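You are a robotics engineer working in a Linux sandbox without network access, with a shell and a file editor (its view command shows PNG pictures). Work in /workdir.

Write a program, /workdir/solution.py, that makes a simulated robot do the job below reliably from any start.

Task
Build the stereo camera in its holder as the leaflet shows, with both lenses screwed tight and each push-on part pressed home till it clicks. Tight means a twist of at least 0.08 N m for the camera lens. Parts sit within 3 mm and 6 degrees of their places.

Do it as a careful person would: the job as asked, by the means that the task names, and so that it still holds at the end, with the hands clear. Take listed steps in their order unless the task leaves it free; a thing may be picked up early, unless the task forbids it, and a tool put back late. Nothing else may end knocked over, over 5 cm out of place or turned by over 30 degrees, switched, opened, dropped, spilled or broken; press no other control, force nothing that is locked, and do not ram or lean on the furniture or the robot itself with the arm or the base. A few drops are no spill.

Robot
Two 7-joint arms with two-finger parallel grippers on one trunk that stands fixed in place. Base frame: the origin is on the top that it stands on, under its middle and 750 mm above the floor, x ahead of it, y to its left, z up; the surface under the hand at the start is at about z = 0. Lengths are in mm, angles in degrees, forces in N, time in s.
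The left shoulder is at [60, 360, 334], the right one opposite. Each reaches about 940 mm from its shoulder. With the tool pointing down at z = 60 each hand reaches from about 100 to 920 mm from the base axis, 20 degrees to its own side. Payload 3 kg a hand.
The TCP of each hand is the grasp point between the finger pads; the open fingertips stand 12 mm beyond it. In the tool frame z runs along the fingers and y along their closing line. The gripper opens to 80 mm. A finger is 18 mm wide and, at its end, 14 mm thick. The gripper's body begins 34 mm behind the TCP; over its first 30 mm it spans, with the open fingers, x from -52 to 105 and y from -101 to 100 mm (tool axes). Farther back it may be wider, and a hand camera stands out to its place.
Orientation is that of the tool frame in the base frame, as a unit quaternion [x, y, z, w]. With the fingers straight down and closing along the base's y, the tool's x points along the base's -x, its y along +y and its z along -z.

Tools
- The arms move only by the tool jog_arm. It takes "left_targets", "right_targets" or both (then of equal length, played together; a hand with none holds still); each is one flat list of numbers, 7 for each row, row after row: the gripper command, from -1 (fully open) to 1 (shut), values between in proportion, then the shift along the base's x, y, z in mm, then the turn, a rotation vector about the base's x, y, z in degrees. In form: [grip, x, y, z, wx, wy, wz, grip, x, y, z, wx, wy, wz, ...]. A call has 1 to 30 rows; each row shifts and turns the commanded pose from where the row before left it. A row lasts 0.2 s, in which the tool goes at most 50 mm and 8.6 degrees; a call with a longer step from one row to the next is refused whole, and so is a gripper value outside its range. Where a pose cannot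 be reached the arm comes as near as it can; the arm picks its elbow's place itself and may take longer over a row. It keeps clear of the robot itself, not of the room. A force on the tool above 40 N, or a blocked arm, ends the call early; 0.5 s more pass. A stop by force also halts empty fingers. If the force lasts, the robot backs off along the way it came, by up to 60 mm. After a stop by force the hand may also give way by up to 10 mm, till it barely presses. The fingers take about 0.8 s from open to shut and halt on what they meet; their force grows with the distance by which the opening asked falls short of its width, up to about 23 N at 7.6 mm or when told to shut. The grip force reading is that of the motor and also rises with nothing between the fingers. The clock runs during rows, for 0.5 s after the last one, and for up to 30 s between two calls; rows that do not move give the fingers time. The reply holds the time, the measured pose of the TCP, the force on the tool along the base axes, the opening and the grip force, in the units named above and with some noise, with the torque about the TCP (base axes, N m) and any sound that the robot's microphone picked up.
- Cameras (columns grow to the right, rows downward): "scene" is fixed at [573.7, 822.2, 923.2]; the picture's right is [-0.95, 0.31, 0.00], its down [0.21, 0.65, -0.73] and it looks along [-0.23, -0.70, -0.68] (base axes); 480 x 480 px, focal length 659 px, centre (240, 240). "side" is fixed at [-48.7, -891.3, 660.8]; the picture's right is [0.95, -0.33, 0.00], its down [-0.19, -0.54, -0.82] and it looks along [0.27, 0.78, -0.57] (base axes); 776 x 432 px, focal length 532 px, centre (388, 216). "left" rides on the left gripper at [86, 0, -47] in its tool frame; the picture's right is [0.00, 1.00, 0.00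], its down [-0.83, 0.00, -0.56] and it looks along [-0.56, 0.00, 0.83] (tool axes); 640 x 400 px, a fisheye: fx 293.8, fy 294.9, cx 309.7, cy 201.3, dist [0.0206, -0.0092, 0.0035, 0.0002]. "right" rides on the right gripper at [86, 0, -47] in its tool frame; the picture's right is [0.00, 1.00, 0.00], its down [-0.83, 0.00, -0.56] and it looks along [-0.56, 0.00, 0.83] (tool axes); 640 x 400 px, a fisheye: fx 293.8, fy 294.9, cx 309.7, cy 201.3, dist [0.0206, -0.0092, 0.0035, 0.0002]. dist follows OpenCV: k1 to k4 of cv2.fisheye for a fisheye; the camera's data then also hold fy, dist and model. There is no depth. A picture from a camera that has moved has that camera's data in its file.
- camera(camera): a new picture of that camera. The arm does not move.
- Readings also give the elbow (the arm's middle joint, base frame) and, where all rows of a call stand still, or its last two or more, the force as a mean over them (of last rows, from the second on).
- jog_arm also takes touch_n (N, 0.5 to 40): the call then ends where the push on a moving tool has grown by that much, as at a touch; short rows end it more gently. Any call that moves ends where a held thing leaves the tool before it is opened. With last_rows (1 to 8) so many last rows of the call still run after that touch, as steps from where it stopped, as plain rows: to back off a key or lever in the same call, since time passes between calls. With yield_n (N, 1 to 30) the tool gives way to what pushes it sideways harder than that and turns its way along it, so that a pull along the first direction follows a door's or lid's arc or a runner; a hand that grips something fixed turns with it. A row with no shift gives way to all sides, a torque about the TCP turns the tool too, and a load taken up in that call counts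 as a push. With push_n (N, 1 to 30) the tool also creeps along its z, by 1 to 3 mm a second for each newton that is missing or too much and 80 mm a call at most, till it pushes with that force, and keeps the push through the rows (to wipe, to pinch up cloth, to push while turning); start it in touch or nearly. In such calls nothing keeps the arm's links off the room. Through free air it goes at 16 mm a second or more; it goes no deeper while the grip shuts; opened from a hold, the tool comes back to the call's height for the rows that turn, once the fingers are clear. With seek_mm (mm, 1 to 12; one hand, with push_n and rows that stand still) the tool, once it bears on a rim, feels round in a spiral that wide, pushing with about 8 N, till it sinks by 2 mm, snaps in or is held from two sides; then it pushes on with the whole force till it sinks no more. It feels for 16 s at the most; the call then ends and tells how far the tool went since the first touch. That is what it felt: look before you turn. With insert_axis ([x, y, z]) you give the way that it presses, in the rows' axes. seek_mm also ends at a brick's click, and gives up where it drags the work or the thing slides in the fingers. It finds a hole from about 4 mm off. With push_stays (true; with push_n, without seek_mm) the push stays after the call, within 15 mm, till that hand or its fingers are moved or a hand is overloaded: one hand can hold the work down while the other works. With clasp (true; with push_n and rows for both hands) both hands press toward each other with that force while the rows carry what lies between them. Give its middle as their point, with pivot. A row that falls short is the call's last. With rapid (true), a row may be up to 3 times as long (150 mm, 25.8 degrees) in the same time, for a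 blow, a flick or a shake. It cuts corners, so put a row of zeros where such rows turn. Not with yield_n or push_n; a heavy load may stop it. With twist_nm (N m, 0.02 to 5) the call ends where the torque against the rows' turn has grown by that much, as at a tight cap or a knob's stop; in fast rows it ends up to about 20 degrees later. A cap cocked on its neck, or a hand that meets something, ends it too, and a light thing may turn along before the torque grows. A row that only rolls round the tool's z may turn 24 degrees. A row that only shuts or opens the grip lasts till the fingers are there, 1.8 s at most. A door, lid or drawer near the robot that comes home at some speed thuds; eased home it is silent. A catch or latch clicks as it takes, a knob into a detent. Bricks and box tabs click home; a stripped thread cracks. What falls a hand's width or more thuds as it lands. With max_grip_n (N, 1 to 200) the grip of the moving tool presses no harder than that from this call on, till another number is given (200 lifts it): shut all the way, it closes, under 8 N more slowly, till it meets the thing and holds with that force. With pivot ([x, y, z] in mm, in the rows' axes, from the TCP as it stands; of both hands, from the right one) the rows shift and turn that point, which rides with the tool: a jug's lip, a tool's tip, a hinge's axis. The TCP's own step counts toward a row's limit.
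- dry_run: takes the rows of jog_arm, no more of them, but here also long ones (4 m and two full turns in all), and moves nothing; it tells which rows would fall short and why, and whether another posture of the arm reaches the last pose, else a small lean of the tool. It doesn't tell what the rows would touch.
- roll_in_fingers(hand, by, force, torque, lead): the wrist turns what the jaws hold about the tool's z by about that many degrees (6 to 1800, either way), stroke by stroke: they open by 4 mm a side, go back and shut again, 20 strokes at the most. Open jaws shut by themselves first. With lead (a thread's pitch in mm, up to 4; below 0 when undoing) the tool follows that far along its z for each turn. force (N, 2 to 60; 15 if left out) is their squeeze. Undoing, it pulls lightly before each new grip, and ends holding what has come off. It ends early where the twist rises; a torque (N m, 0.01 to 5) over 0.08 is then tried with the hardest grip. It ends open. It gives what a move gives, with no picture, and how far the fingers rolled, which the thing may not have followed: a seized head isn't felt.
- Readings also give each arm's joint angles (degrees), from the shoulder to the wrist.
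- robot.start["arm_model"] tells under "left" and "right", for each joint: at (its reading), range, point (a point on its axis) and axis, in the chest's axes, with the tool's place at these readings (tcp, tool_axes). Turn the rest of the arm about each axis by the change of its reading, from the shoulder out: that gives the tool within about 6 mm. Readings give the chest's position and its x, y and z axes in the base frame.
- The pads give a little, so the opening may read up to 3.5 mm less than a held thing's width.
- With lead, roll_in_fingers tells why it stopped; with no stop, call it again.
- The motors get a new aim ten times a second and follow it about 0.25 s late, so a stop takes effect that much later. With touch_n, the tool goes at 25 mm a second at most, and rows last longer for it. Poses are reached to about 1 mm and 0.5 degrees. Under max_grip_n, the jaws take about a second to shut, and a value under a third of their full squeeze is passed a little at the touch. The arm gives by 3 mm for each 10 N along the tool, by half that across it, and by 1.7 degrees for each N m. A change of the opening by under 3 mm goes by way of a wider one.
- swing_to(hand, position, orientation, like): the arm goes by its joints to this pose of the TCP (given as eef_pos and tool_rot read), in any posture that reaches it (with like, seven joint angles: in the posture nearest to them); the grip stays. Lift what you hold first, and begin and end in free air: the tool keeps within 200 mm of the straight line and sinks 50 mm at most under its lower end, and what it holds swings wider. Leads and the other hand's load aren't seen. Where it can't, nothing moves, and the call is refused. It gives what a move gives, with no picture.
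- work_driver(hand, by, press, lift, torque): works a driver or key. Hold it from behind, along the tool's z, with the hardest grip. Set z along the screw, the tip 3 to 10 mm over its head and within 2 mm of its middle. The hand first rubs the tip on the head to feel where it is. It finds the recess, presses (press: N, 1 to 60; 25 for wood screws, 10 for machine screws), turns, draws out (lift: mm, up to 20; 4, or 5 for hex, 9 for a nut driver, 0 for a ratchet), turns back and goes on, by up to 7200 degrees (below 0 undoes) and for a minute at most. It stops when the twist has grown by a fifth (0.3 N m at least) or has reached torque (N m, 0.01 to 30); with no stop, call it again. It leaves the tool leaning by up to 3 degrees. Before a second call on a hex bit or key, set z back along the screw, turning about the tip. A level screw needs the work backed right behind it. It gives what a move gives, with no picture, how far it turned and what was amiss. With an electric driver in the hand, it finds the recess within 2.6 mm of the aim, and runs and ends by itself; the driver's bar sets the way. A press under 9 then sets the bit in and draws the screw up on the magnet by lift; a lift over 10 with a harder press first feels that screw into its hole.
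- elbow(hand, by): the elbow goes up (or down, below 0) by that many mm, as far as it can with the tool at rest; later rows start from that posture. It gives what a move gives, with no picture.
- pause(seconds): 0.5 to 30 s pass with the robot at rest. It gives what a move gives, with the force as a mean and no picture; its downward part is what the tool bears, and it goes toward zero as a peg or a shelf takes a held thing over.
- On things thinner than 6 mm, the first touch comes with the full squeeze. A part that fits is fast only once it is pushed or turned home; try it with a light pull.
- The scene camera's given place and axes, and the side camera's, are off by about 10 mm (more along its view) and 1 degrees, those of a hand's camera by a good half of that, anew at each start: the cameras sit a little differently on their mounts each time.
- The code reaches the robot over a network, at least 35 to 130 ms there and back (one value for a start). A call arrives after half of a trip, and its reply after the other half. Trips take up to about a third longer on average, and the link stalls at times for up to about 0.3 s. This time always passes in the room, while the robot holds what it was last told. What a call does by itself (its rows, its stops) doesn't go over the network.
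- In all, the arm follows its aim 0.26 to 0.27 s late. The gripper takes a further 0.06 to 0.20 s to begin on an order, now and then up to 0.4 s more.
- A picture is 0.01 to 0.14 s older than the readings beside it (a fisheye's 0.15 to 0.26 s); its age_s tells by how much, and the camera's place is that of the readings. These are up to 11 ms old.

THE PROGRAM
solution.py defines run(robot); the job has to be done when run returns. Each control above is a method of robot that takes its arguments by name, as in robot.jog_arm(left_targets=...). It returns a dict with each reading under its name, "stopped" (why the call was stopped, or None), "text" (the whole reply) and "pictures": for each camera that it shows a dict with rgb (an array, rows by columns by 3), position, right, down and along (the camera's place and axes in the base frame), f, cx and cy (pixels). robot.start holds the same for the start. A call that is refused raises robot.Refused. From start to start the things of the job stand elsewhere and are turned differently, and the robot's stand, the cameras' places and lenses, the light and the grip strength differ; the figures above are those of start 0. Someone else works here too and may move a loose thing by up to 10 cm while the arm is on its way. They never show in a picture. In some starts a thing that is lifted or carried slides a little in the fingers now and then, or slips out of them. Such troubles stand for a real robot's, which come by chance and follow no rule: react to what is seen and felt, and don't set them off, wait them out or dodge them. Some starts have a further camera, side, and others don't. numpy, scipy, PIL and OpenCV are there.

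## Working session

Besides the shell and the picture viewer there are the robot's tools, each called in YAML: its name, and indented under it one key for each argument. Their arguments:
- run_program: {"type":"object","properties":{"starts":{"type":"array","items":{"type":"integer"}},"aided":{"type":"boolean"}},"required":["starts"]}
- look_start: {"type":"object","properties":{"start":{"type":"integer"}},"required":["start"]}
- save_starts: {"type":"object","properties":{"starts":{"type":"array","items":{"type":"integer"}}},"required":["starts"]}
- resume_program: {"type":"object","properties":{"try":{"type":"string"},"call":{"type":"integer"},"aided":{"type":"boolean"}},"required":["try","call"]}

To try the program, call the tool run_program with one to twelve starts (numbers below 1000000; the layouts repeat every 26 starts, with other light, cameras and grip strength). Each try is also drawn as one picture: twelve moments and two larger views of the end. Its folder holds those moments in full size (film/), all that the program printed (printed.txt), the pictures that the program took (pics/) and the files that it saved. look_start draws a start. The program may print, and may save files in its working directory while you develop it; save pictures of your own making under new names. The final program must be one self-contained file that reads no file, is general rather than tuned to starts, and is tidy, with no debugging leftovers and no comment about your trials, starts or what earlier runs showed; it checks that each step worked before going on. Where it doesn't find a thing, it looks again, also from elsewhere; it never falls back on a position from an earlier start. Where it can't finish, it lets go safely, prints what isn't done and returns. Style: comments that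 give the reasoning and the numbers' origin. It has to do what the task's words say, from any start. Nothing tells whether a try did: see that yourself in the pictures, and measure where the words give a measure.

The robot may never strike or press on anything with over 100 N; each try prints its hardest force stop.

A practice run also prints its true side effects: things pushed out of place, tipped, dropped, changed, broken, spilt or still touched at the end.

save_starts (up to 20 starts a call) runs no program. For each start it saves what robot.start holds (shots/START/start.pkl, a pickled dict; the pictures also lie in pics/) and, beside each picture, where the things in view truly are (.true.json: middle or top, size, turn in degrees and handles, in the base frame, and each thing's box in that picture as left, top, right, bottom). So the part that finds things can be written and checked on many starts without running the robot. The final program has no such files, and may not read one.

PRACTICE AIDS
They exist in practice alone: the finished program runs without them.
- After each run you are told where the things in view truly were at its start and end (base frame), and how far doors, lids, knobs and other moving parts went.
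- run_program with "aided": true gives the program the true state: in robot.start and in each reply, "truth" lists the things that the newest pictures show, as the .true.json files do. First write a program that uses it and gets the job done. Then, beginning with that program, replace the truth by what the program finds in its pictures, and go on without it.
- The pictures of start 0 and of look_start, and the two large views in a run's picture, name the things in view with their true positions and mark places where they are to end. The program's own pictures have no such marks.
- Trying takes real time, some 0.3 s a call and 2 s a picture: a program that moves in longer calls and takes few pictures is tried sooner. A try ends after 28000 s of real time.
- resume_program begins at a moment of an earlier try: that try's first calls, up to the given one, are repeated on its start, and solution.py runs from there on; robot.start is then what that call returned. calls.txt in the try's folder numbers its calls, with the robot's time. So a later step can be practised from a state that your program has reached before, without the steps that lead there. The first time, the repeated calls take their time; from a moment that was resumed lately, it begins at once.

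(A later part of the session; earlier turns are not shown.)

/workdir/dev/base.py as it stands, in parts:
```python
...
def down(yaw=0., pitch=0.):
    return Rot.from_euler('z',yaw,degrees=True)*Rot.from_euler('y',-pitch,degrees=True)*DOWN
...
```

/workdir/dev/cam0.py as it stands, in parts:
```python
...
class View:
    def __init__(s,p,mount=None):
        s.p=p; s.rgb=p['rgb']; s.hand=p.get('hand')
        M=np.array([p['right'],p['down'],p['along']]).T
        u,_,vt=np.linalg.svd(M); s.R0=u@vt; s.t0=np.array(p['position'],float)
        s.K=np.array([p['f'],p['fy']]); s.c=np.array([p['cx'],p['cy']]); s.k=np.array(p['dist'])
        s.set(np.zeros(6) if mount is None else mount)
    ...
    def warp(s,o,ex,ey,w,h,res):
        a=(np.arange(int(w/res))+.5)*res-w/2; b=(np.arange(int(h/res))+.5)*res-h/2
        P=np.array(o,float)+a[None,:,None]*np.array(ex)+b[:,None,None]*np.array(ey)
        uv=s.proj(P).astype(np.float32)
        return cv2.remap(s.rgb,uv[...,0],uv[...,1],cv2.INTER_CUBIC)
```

View /workdir/v/a.png

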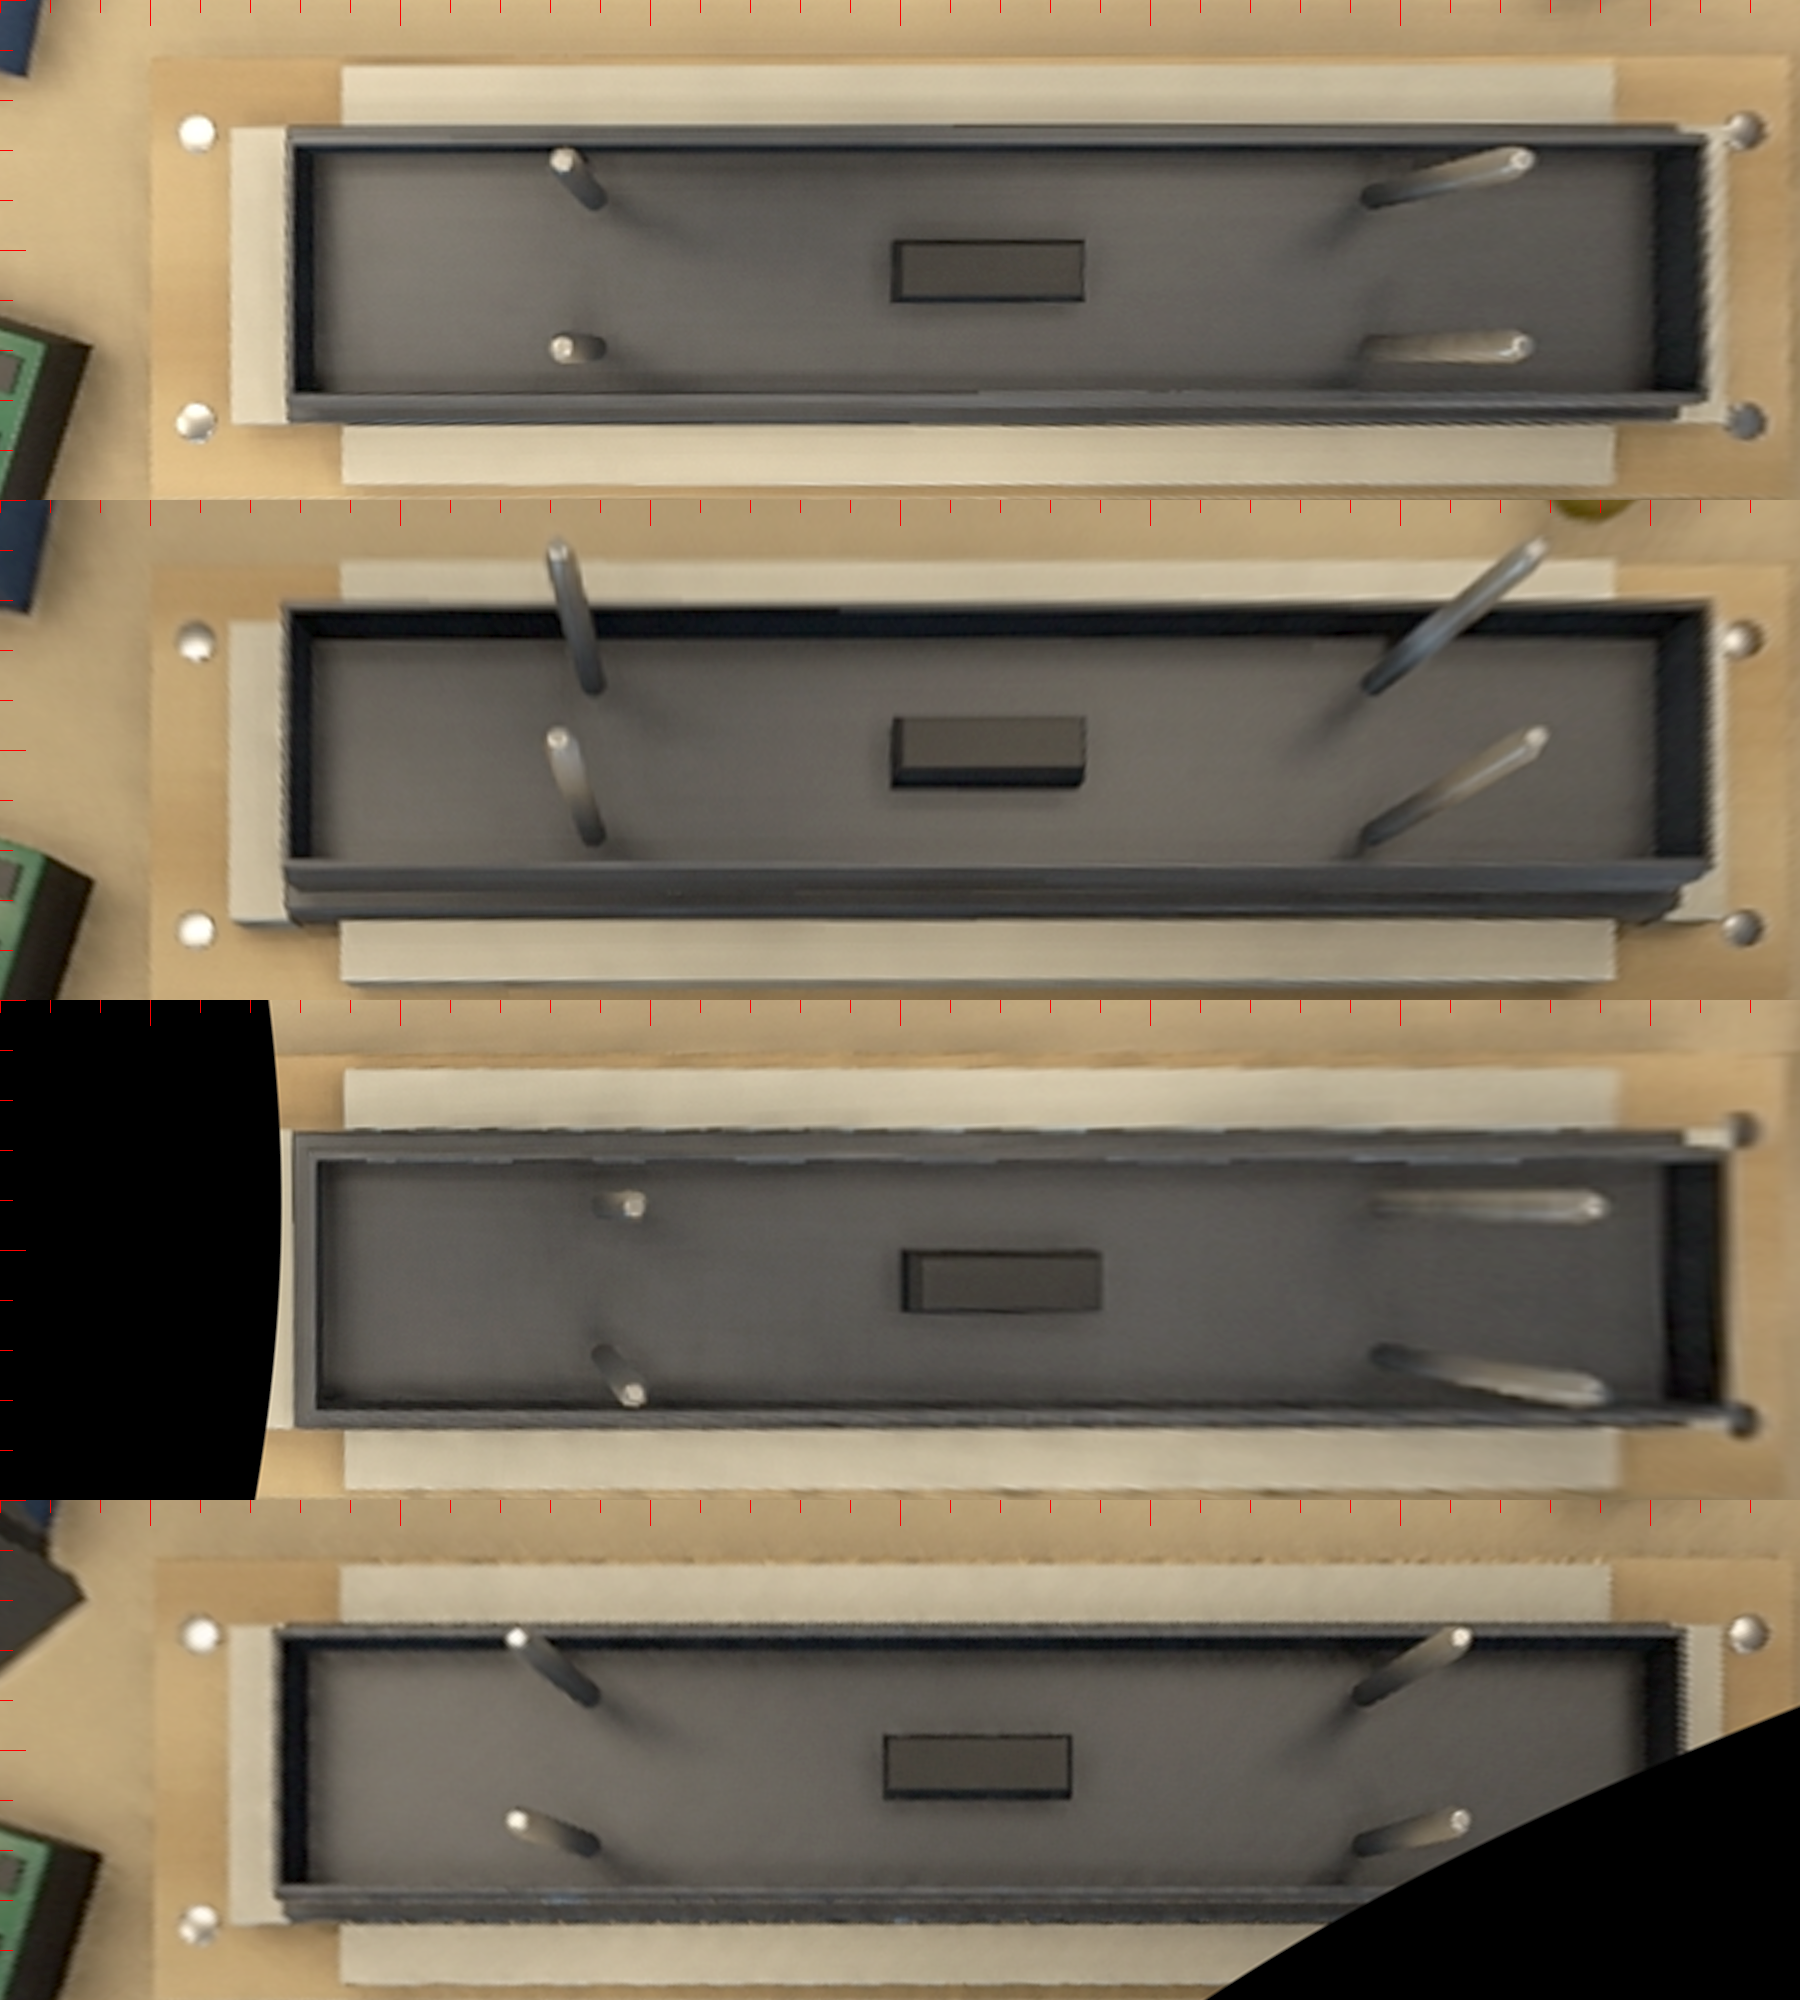

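View /workdir/v/b.png

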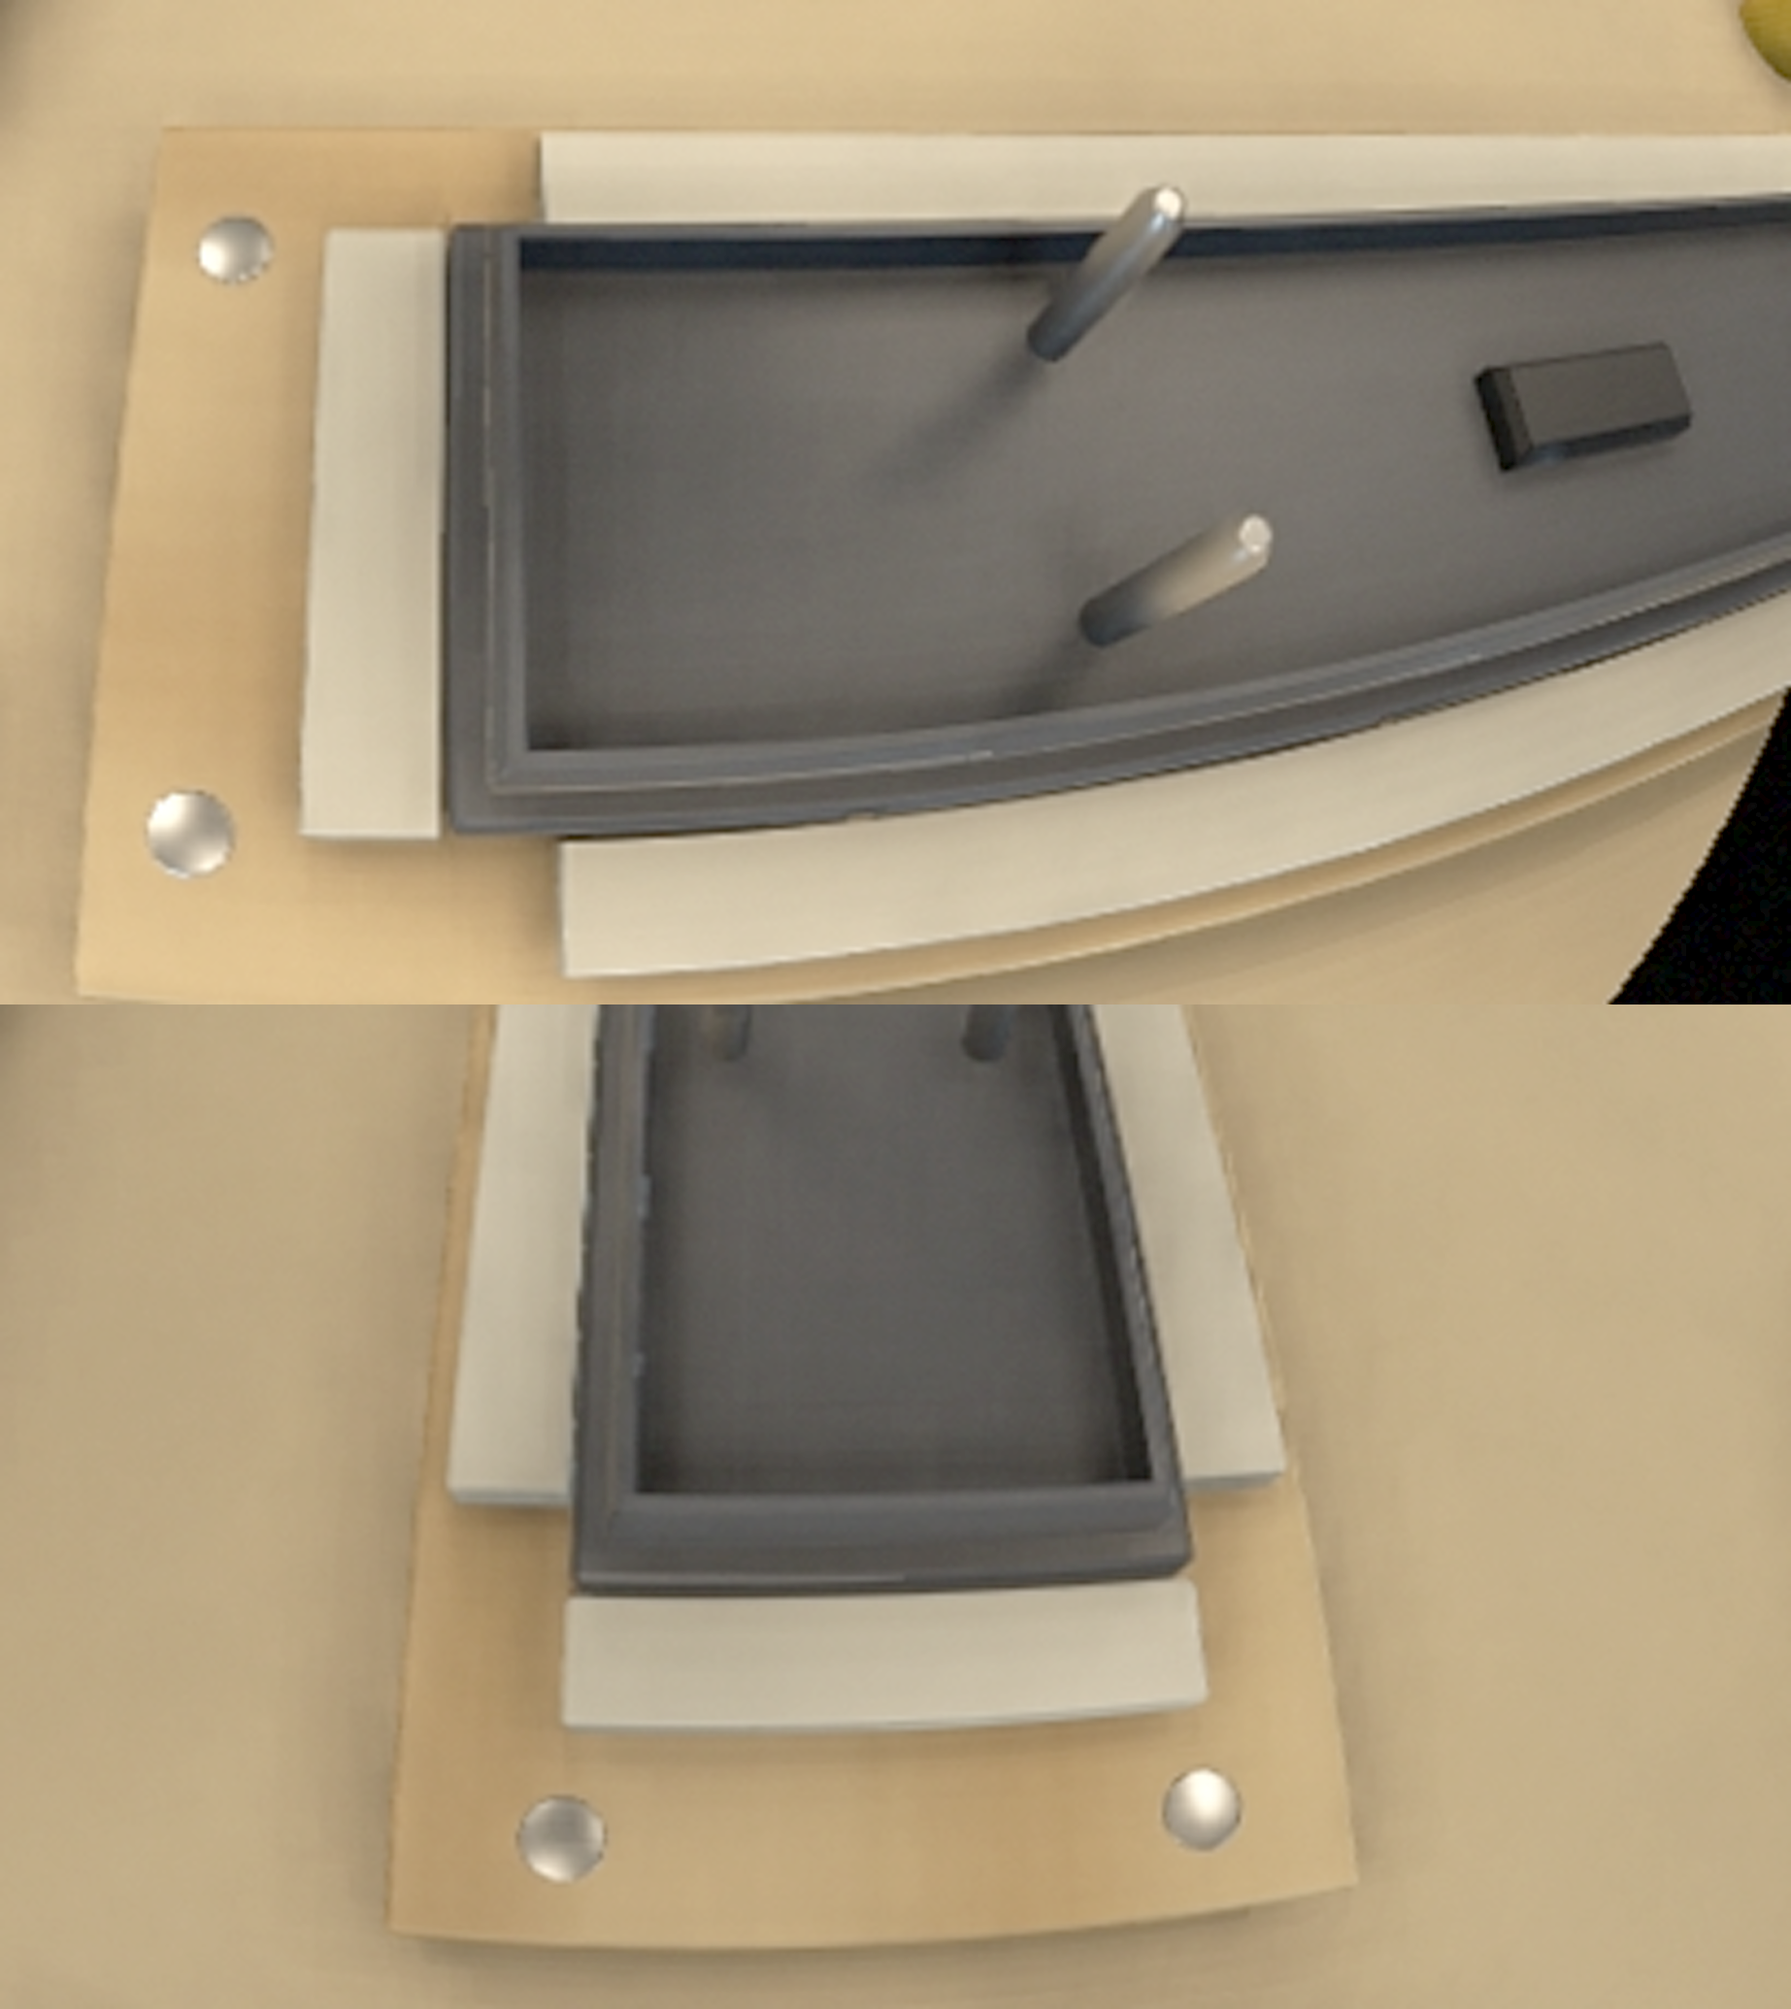

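```bash
cd /workdir; cat > dev/crop.py <<'E'
from cam0 import *
def crop(v,P,size,n=380,gamma=.75):
    "perspective crop about world point P, size mm across, upright"
    P=np.array(P,float); d=P-v.t; d/=np.linalg.norm(d)
    ex=np.cross(d,[0,0,1.]); ex/=np.linalg.norm(ex); ey=np.cross(d,ex)
    im=v.warp(P,ex,ey,size,size,size/n)[:n,:n]
    im=cv2.resize(im,(n,n))
    im=(255*(im/255.)**gamma).astype(np.uint8)
    for k in range(0,int(size),5): cv2.line(im,(int(k*n/size),0),(int(k*n/size),6 if k%10 else 12),(255,0,0),1)
    cv2.putText(im,'%d deg %d mm'%(np.degrees(np.arccos(-d[2])),np.linalg.norm(P-v.t)),(3,n-6),0,.5,(255,255,255),1)
    return im
def grid(ims,cols,f):
    ims=list(ims)
    while len(ims)%cols: ims.append(np.zeros_like(ims[0]))
    cv2.imwrite(f,np.vstack([np.hstack(ims[i:i+cols]) for i in range(0,len(ims),cols)])[:,:,::-1])
E
cat > /tmp/a.py <<'E'
import sys; sys.path.insert(0,'dev')
from crop import *
log=pickle.load(open('runs/006_start0/log.pkl','rb')); m=pickle.load(open('dev/mount0.pkl','rb'))
V=[View(p,m[p['hand']]) for p in log]
L=[(11,[226,110,10],75),(12,[226,110,10],75),(14,[93,113,7],50),(12,[93,113,7],50),(16,[142,258,17],50),(10,[318,108,6],65),(11,[318,108,6],65),(21,[416,123,9],65),(11,[416,123,9],65),(10,[416,123,9],65),
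(25,[437,-357,29],60),(28,[437,-357,29],60),(29,[444,-297,29],60),(26,[426,-447,29],50),(25,[430,-411,29],50),(30,[327,-252,9],40),(30,[300,-329,15],65),(21,[417,23,43],60),(21,[414,-17,43],40),(10,[417,23,43],60)]
grid([crop(V[i],P,s) for i,P,s in L],5,'v/a.png')
E
python3 /tmp/a.py
```

```text
(no output)
```

View /workdir/v/a.png

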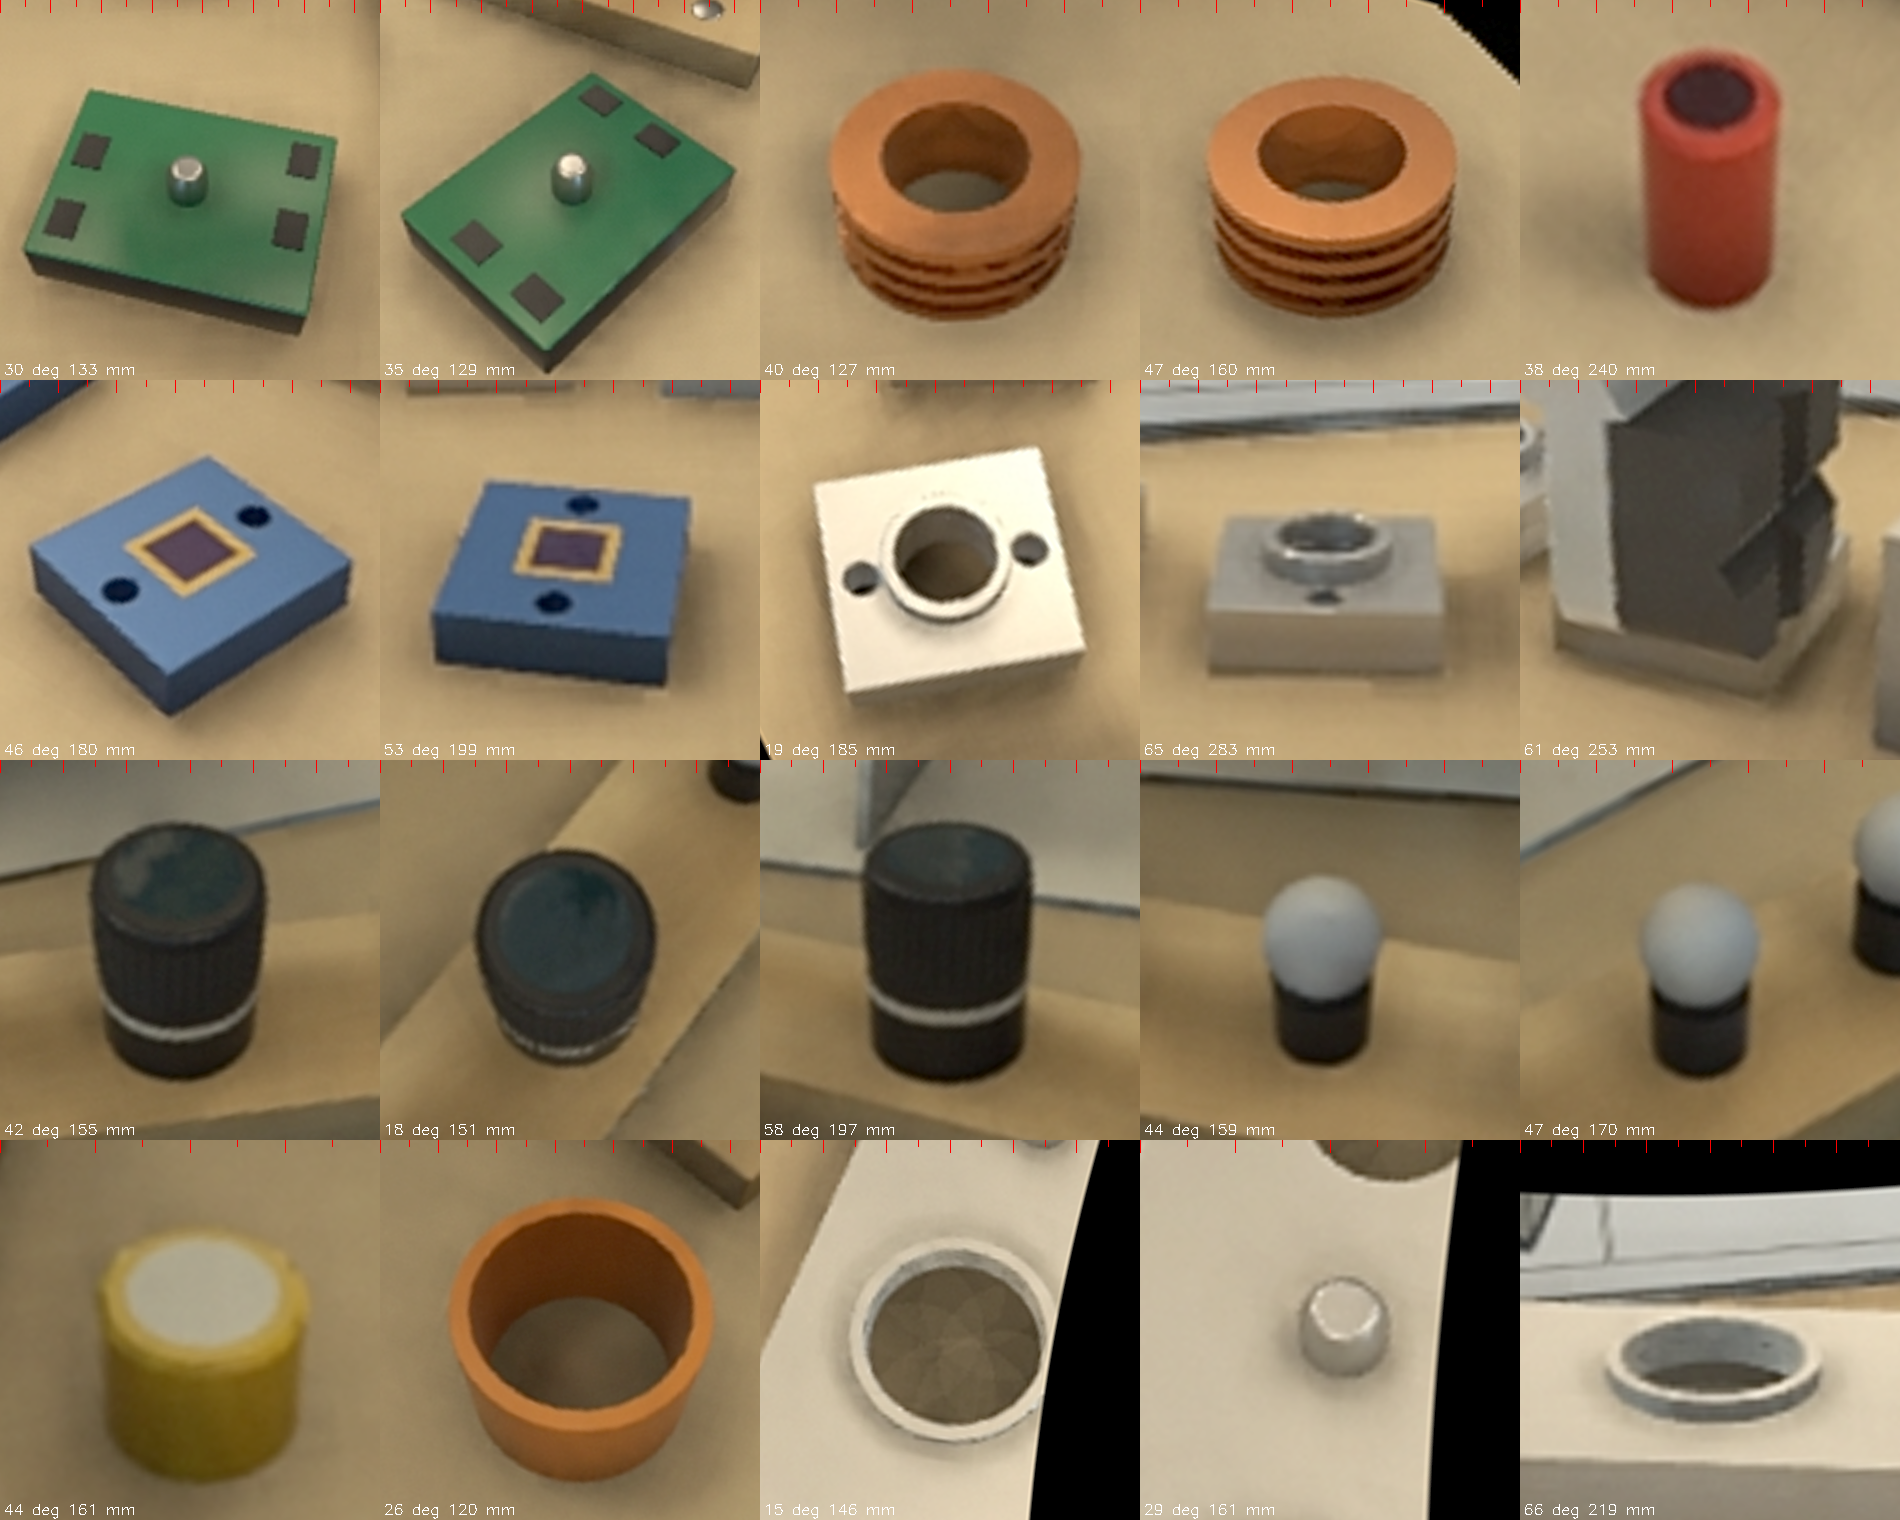

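```bash
cd /workdir; mkdir -p src; cat > src/10_geometry.py <<'E'
import math
import re

import cv2
import numpy as np
from scipy.spatial.transform import Rotation


# ---------------------------------------------------------------------------------------------
# Poses (4 x 4 matrices; mm and degrees throughout)
# ---------------------------------------------------------------------------------------------

def pose(x=0.0, y=0.0, z=0.0, rx=0.0, ry=0.0, rz=0.0):
    """A shift, and a turn given as a rotation vector."""
    m = np.eye(4)
    m[:3, :3] = cv2.Rodrigues(np.radians(np.array([rx, ry, rz], float)))[0]
    m[:3, 3] = x, y, z
    return m


def inverse(m):
    out = np.eye(4)
    out[:3, :3] = m[:3, :3].T
    out[:3, 3] = -m[:3, :3].T @ m[:3, 3]
    return out


def carry(m, points):
    return np.asarray(points, float) @ m[:3, :3].T + m[:3, 3]


def shifted(m, x=0.0, y=0.0, z=0.0):
    """The same pose, moved along the base axes."""
    out = m.copy()
    out[:3, 3] += x, y, z
    return out


def turn_between(a, b):
    """The rotation vector, about the base axes, that takes pose a to pose b."""
    return Rotation.from_matrix(b[:3, :3] @ a[:3, :3].T).as_rotvec(degrees=True)


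def yaw_of(m):
    """The heading of a pose, read from its y axis, which a tool pointing down shares with the base."""
    return math.degrees(math.atan2(-m[0, 1], m[1, 1]))


def lean_of(m):
    return math.degrees(math.acos(min(1.0, abs(m[2, 2]))))


def wrap(angle, period=360.0):
    return (angle + period / 2) % period - period / 2


def apart(a, b):
    """The distance between two poses, seen from above."""
    return math.hypot(a[0, 3] - b[0, 3], a[1, 3] - b[1, 3])


def tool_down(x, y, z, yaw=0.0, tip=0.0):
    """Fingers down; at yaw 0 the camera trails toward the robot. A tip points it more steeply down."""
    return pose(x, y, z, rz=yaw) @ pose(ry=180.0 + tip)


E
cat > src/20_shapes.py <<'E'
# ---------------------------------------------------------------------------------------------
# Shapes: a few solids and the edges that a picture shows of them
# ---------------------------------------------------------------------------------------------

class Shape:
    """Built up by chained calls. The origin is the middle of the underside, z is up."""

    def __init__(self, spacing=2.0):
        self.spacing = spacing          # between two sample points on an edge
        self.boxes, self.drums, self.balls, self.outlined_drums = [], [], [], []
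        self.points, self.tangents = np.zeros((0, 3)), np.zeros((0, 3))

    def _add(self, points, tangents):
        self.points = np.vstack([self.points, points])
        self.tangents = np.vstack([self.tangents, tangents])
        return self

    def line(self, a, b):
        a, b = np.array(a, float), np.array(b, float)
        length = np.linalg.norm(b - a)
        count = max(1, int(length / self.spacing - 0.37))
        along = (np.arange(count) + 1.0) / (count + 1.0)
        return self._add(a + along[:, None] * (b - a), np.tile((b - a) / length, (count, 1)))

    def frame(self, length, width, z, x=0.0, y=0.0):
        corners = [(x + i * length / 2, y + j * width / 2, z) for i, j in ((1, 1), (-1, 1), (-1, -1), (1, -1))]
        for k in range(4):
            self.line(corners[k - 1], corners[k])
        return self

    def ring(self, diameter, z, x=0.0, y=0.0):
        count = max(8, 4 * int(diameter * math.pi / self.spacing / 4 + 0.5))
        angle = (np.arange(count) + 0.5) * 2 * math.pi / count
        c, s, zero = np.cos(angle), np.sin(angle), np.zeros(count)
        return self._add(np.c_[x + c * diameter / 2, y + s * diameter / 2, zero + z], np.c_[-s, c, zero])

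    def box(self, length, width, low, high, x=0.0, y=0.0, edges="top sides foot"):
        self.boxes.append([(x - length / 2, y - width / 2, low), (x + length / 2, y + width / 2, high)])
        if "top" in edges:
            self.frame(length, width, high, x, y)
        if "foot" in edges:
            self.frame(length, width, low, x, y)
        if "sides" in edges:
            for cx in (x - length / 2, x + length / 2):
                for cy in (y - width / 2, y + width / 2):
                    self.line((cx, cy, low), (cx, cy, high))
        return self

    def drum(self, diameter, low, high, x=0.0, y=0.0, edges="top sides foot"):
        self.drums.append((x, y, diameter / 2, low, high))
        if "top" in edges:
            self.ring(diameter, high, x, y)
        if "foot" in edges:
            self.ring(diameter, low, x, y)
        if "sides" in edges:
            self.outlined_drums.append(self.drums[-1])
        return self

    def ball(self, diameter, z):
        self.balls.append((z, diameter / 2))
        return self

    def edges(self, eye):
        """Sample points and their tangents, with the outlines that round solids have from the eye."""
        points, tangents = [self.points], [self.tangents]
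        for x, y, radius, low, high in self.outlined_drums:
            distance = math.hypot(eye[0] - x, eye[1] - y)
            if distance > 1.5 * radius:
                count = max(1, int((high - low) / self.spacing - 0.37))
                z = low + (high - low) * (np.arange(count) + 1.0) / (count + 1.0)
                for side in (1, -1):
                    angle = math.atan2(eye[1] - y, eye[0] - x) + side * math.acos(radius / distance)
                    points.append(np.c_[0 * z + x + radius * math.cos(angle), 0 * z + y + radius * math.sin(angle), z])
                    tangents.append(np.tile([0.0, 0.0, 1.0], (count, 1)))
        for z, radius in self.balls:
            sight = eye - (0.0, 0.0, z)
            distance = np.linalg.norm(sight)
            u, v = np.linalg.svd(sight[None])[2][1:]
            angle = np.linspace(0, 2 * math.pi, 32, endpoint=False)[:, None]
            sine = radius / distance
            points.append((0.0, 0.0, z) + sight * sine ** 2
                          + radius * math.sqrt(1 - sine ** 2) * (u * np.cos(angle) + v * np.sin(angle)))
            tangents.append(v * np.cos(angle) - u * np.sin(angle))
        return np.vstack(points), np.vstack(tangents)

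    def hides(self, points, eye, grow=-0.25):
        """Which points have a solid between them and the eye. Solids are shrunk a little by default,
        so that none hides its own edges."""
        way = eye - points
        way[np.abs(way) < 1e-9] = 1e-9
        hidden = np.zeros(len(points), bool)
        for low, high in self.boxes:
            a, b = (np.subtract(low, grow) - points) / way, (np.add(high, grow) - points) / way
            hidden |= np.maximum(np.minimum(a, b).max(1), 0) < np.minimum(np.maximum(a, b).min(1), 1)
        flat = (way[:, :2] ** 2).sum(1)
        for x, y, radius, low, high in self.drums:
            a, b = (low - grow - points[:, 2]) / way[:, 2], (high + grow - points[:, 2]) / way[:, 2]
            first, last = np.maximum(np.minimum(a, b), 0), np.minimum(np.maximum(a, b), 1)
            off = points[:, :2] - (x, y)
            nearest = np.clip(-(off * way[:, :2]).sum(1) / flat, first, last)
            hidden |= (first < last) & (np.linalg.norm(off + nearest[:, None] * way[:, :2], axis=1) < radius + grow)
        for z, radius in self.balls:
            off = points - (0.0, 0.0, z)
            nearest = np.clip(-(off * way).sum(1) / (way ** 2).sum(1), 0, 1)
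            hidden |= np.linalg.norm(off + nearest[:, None] * way, axis=1) < radius + grow
        return hidden


E
cat > src/30_vision.py <<'E'
# ---------------------------------------------------------------------------------------------
# Pictures, and fitting shapes to them
# ---------------------------------------------------------------------------------------------

# The hand camera in the tool frame, as the robot's description gives it (34.25 degrees of slant).
CAMERA_IN_TOOL = pose(86.0, 0.0, -47.0, ry=-34.25) @ pose(rz=90.0)
FISHEYE_FIELD = 60.0        # degrees off the axis; the picture's corners are black from about 62 on
EDGE_CONTRAST = 2.5         # grey levels per pixel that count as an edge, above the grain


def finger_shape(opening):
    """What the fingers hide, in the tool frame: the pads and the links that slant away above them."""
    shape = Shape()
    for side in (1, -1):
        shape.box(18, 15, -13, 12, y=side * (opening / 2 + 7.5), edges="")
        shape.box(22, 40, -45, -7, y=side * (opening / 2 + 23), edges="")
    return shape


class Shot:
    """One picture of a hand camera."""

    def __init__(self, picture, opening, mount):
        self.rgb = np.ascontiguousarray(picture["rgb"])
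        self.focal = np.array([picture["f"], picture["fy"]])
        self.centre = np.array([picture["cx"], picture["cy"]])
        self.dist = np.array(picture["dist"])
        u, _, vt = np.linalg.svd(np.array([picture["right"], picture["down"], picture["along"]]).T)
        stated = np.eye(4)
        stated[:3, :3], stated[:3, 3] = u @ vt, picture["position"]
        # The stated place follows the tool exactly; only the camera's seat on the tool is off.
        self.tool = stated @ inverse(CAMERA_IN_TOOL)
        self.mount = mount
        self.fingers = finger_shape(opening)
        # Brightness and two colour differences, scaled so that the exposure doesn't matter.
        smooth = cv2.GaussianBlur(self.rgb.astype(np.float32), (0, 0), 0.7)
        smooth *= 170.0 / max(60.0, np.percentile(smooth[::4, ::4].mean(2), 80))
        self.tones = smooth @ np.float32([[0.33, 0.7, -0.4], [0.34, -0.7, -0.4], [0.33, 0.0, 0.8]])

    @property
    def camera(self):
        return self.tool @ self.mount

    def _spread(self, angle):
        k, square = self.dist, angle * angle
        return 1 + square * (k[0] + square * (k[1] + square * (k[2] + square * k[3])))

    def pixels(self, points):
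        """Where points, given in the camera's frame, fall in the picture."""
        radius = np.hypot(points[..., 0], points[..., 1]) + 1e-9
        angle = np.arctan2(radius, points[..., 2])
        return points[..., :2] * (angle * self._spread(angle) / radius)[..., None] * self.focal + self.centre

    def project(self, points):
        return self.pixels(carry(inverse(self.camera), points))

    def rays(self, pixels):
        """The directions, in the base frame, that pixels look along."""
        flat = (np.asarray(pixels, float) - self.centre) / self.focal
        reach = np.linalg.norm(flat, axis=-1) + 1e-9
        angle = reach
        for _ in range(4):
            angle = reach / self._spread(angle)
        rays = np.concatenate([flat * (np.sin(angle) / reach)[..., None], np.cos(angle)[..., None]], -1)
        return rays @ self.camera[:3, :3].T

    def at_height(self, pixels, z):
        rays, eye = self.rays(pixels), self.camera[:3, 3]
        return eye + rays * ((z - eye[2]) / np.minimum(rays[..., 2], -1e-3))[..., None]

    def shows(self, pixels, margin=4):
        rows, columns = self.rgb.shape[:2]
        x, y = pixels[..., 0], pixels[..., 1]
        round_part = np.linalg.norm((pixels - self.centre) / self.focal, axis=-1) < math.radians(FISHEYE_FIELD)
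        return round_part & (x > margin) & (x < columns - 1 - margin) & (y > margin) & (y < rows - 1 - margin)


def sample(image, pixels):
    """The image at an array of pixel places (two leading axes), interpolated."""
    return cv2.remap(image, np.ascontiguousarray(pixels, np.float32), None, cv2.INTER_LINEAR,
                     borderMode=cv2.BORDER_REPLICATE)


class Sighting:
    """A shape as one picture should show it. Screens are (shape, pose) pairs that may stand before it."""

    def __init__(self, shot, shape, screens=()):
        self.shot, self.shape, self.screens = shot, shape, screens

    def unhidden(self, points, seen):
        """Which of the shape's points the camera sees, with the shape at pose `seen` in its frame."""
        shot = self.shot
        in_camera = carry(seen, points)
        free = shot.shows(shot.pixels(in_camera)) & ~self.shape.hides(points, inverse(seen)[:3, 3])
        free &= ~shot.fingers.hides(carry(shot.mount, in_camera), shot.mount[:3, 3], 0.5)
        for shape, place in self.screens:
            to_screen = inverse(place) @ shot.camera
            free &= ~shape.hides(carry(to_screen, in_camera), to_screen[:3, 3], 0.3)
        return free

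    def outline(self, seen):
        """The visible edge points, their pixels and their normals in the picture."""
        points, tangents = self.shape.edges(inverse(seen)[:3, 3])
        free = self.unhidden(points, seen)
        points, tangents = points[free], tangents[free]
        pixels = self.shot.pixels(carry(seen, points))
        along = self.shot.pixels(carry(seen, points + 0.1 * tangents)) - pixels
        along /= np.linalg.norm(along, axis=1, keepdims=True) + 1e-9
        return points, pixels, np.c_[-along[:, 1], along[:, 0]]

    def match(self, seen, reach):
        """For each edge point, the picture's edge within `reach` pixels across it, and a weight."""
        points, pixels, normals = self.outline(seen)
        if not len(points):
            return points, pixels, normals, np.zeros(0)
        steps = np.arange(-reach - 1.0, reach + 1.01, 0.5)
        across = pixels[:, None] + steps[None, :, None] * normals[:, None]
        along = np.c_[normals[:, 1], -normals[:, 0]][:, None]
        profile = sum(sample(self.shot.tones, across + k * along) for k in (-1.0, 0.0, 1.0)) / 3
        slope = np.linalg.norm(profile[:, 2:] - profile[:, :-2], axis=2)
        before, here, after, steps = slope[:, :-2], slope[:, 1:-1], slope[:, 2:], steps[2:-2]
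        peak = (here >= before) & (here > after) & (here > EDGE_CONTRAST)
        # Near edges are preferred to strong ones, or a bold neighbour would draw the fit away.
        best = np.argmax(peak * np.sqrt(here) * np.exp(-(steps / reach) ** 2), axis=1)
        pick = np.arange(len(points)), best
        bend = np.minimum(before[pick] - 2 * here[pick] + after[pick], -1e-6)
        offset = steps[best] + 0.25 * np.clip((before[pick] - after[pick]) / bend, -1, 1)
        return points, pixels + offset[:, None] * normals, normals, peak[pick] * np.minimum(here[pick] / 10.0, 1.0)

    def search(self, seen, trials, blur):
        """How well the outline lies on the picture's edges after each trial move (in the shape's frame)."""
        points, pixels, normals = self.outline(seen)
        if len(points) < 8:
            return np.zeros(len(trials))
        stride = 1 + len(points) // 160
        points, normals = points[::stride], normals[::stride].astype(np.float32)
        moves = seen @ trials
        pixels = self.shot.pixels(points @ moves[:, :3, :3].transpose(0, 2, 1) + moves[:, None, :3, 3])
        tones = cv2.GaussianBlur(self.shot.tones, (0, 0), blur)
        step = np.linalg.norm(sample(tones, pixels + blur * normals) - sample(tones, pixels - blur * normals), axis=2)
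        return (step / (step + 20.0) * self.shot.shows(pixels)).mean(1)


def fit(sightings, seen_at, spread, reaches=(4.0, 3.0, 2.0, 1.5)):
    """Finds the unknowns that lay all outlines on the pictures' edges.

    seen_at(unknowns) gives each sighting's pose in its camera's frame. The unknowns start at 0 and are
    expected within `spread`. Returns them, the share of the visible edge points that found an edge,
    and their standard errors.
    """
    unknowns, prior = np.zeros(len(spread)), np.diag(1.0 / np.square(spread))
    for reach in reaches:
        matches = [s.match(seen, reach) for s, seen in zip(sightings, seen_at(unknowns))]
        strength = np.concatenate([m[3] for m in matches])
        if len(strength) < 8:
            return unknowns, 0.0, np.array(spread, float)

        def misses(values):
            return np.concatenate([((s.shot.pixels(carry(seen, points)) - found) * normals).sum(1) for
                                   s, seen, (points, found, normals, _) in zip(sightings, seen_at(values), matches)])

        miss = misses(unknowns)
        slopes = np.array([(misses(unknowns + step) - miss) / 0.01 for step in 0.01 * np.eye(len(spread))]).T
        change = np.zeros(len(spread))
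        for _ in range(6):
            weight = strength / (1 + ((miss + slopes @ change) / (0.3 * reach)) ** 2)
            normal = slopes.T @ (slopes * weight[:, None]) + prior
            change = -np.linalg.solve(normal, slopes.T @ (weight * miss) + prior @ unknowns)
        unknowns = unknowns + change
    share = np.mean((strength > 0) & (np.abs(miss + slopes @ change) < 1.0))
    return unknowns, float(share), np.sqrt(np.diag(np.linalg.inv(normal)))


E
cat > dev/lib.py <<'E'
import glob, pickle, json, sys, os
for _f in sorted(glob.glob('/workdir/src/[0-8]*.py')):
    exec(compile(open(_f).read(), _f, 'exec'))
np.set_printoptions(suppress=True, precision=2, linewidth=200)
def grid(ims,cols,f):
    ims=list(ims)
    while len(ims)%cols: ims.append(np.zeros_like(ims[0]))
    cv2.imwrite(f,np.vstack([np.hstack(ims[i:i+cols]) for i in range(0,len(ims),cols)])[:,:,::-1])
def overlay(s,seen,n=380,label='',pad=12,gamma=.75):
    pts,found,nor,w=s.match(seen,1.5); px=s.shot.pixels(carry(seen,pts))
    if len(px)==0: return np.zeros((n,n,3),np.uint8)
    c=(px.min(0)+px.max(0))/2; size=(px.max(0)-px.min(0)).max()+2*pad; k=n/size
    A=np.array([[-k,0,n/2+k*c[0]],[0,-k,n/2+k*c[1]]])
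    im=cv2.warpAffine(s.shot.rgb,A,(n,n),flags=cv2.INTER_CUBIC); im=(255*(im/255.)**gamma).astype(np.uint8)
    for p,f,ww in zip(px,found,w):
        q=A@[*p,1]; ok=ww>0 and np.linalg.norm(p-f)<1
        cv2.circle(im,(int(q[0]*16),int(q[1]*16)),20,(0,255,0) if ok else (255,0,255),-1,cv2.LINE_AA,4)
    cv2.putText(im,label,(3,n-6),0,.45,(255,255,255),1)
    return im
E
cat > /tmp/a.py <<'E'
exec(open('dev/lib.py').read())
log=pickle.load(open('runs/006_start0/log.pkl','rb')); m=pickle.load(open('dev/mount0.pkl','rb'))
M={h:CAMERA_IN_TOOL@pose(*m[h]) for h in m}
print(CAMERA_IN_TOOL)
S=[Shot(p,80,M[p['hand']]) for p in log]
names='fl fw fy fz ex ew ey bl bw bz ll lw lz il iw fz0 cl cw cz px py pd pz sx sy sz sd'.split()
d0=dict(fl=254,fw=12,fy=35.7,fz=14,ex=141.7,ew=12,ey=59.4,bl=270,bw=58,bz=16,ll=264,lw=52,lz=22,il=260,iw=48,fz0=16,cl=34,cw=10,cz=21,px=75,py=15,pd=5,pz=42,sx=154,sy=29,sz=11,sd=7.5)
def holder(d):
    s=Shape(3.0)
    for k in (1,-1):
        s.box(d['fl'],d['fw'],10,d['fz'],y=k*d['fy'],edges='top')
        s.box(d['ew'],d['ey'],10,d['fz'],x=k*d['ex'],edges='top')
        s.box(d['ll'],2,16,d['lz'],y=k*(d['iw']/2+1),edges='')
        s.box(2,d['lw'],16,d['lz'],x=k*(d['il']/2+1),edges='')
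        for j in (1,-1):
            s.drum(d['pd'],16,d['pz']-1.5,k*d['px'],j*d['py'],edges='sides'); s.ring(2.6,d['pz'],k*d['px'],j*d['py']); s.ring(d['sd'],d['sz'],k*d['sx'],j*d['sy'])
    s.box(d['bl'],d['bw'],10,d['bz'],edges='top'); s.frame(d['il'],d['iw'],d['lz']); s.frame(d['il']-.01,d['iw']-.01,d['fz0']+.01)
    s.box(d['cl'],d['cw'],17,d['cz'],edges='top')
    return s
H=pose(250,-111,0,rz=-90)
idx=[0,1,2,3,4,5,6,7,8,9,10]
sh=holder(d0)
V=[Sighting(S[i],sh) for i in idx]
def seen(u): return [inverse(v.shot.tool@v.shot.mount@pose(*u[4:]))@H@pose(u[0],u[1],u[2],rz=u[3]) for v in V]
u,q,e=fit(V,seen,[5,5,.5,2,3,3,3,.5,.5,.5],(6,4,3,2,1.5,1.5)); print(u,q,e)
grid([overlay(v,s,900) for v,s in list(zip(V,seen(u)))[1:11:3]],2,'v/a.png')
E
python3 /tmp/a.py
```

```text
[[  0.    -0.83  -0.56  86.  ]
 [  1.     0.     0.     0.  ]
 [  0.    -0.56   0.83 -47.  ]
 [  0.     0.     0.     1.  ]]
[-1.5  -0.5   2.44  0.16 -0.55 -0.   -1.16 -0.01  0.24 -0.08] 0.7669590643274854 [0.03 0.02 0.14 0.02 0.06 0.1  0.13 0.02 0.02 0.02]
```

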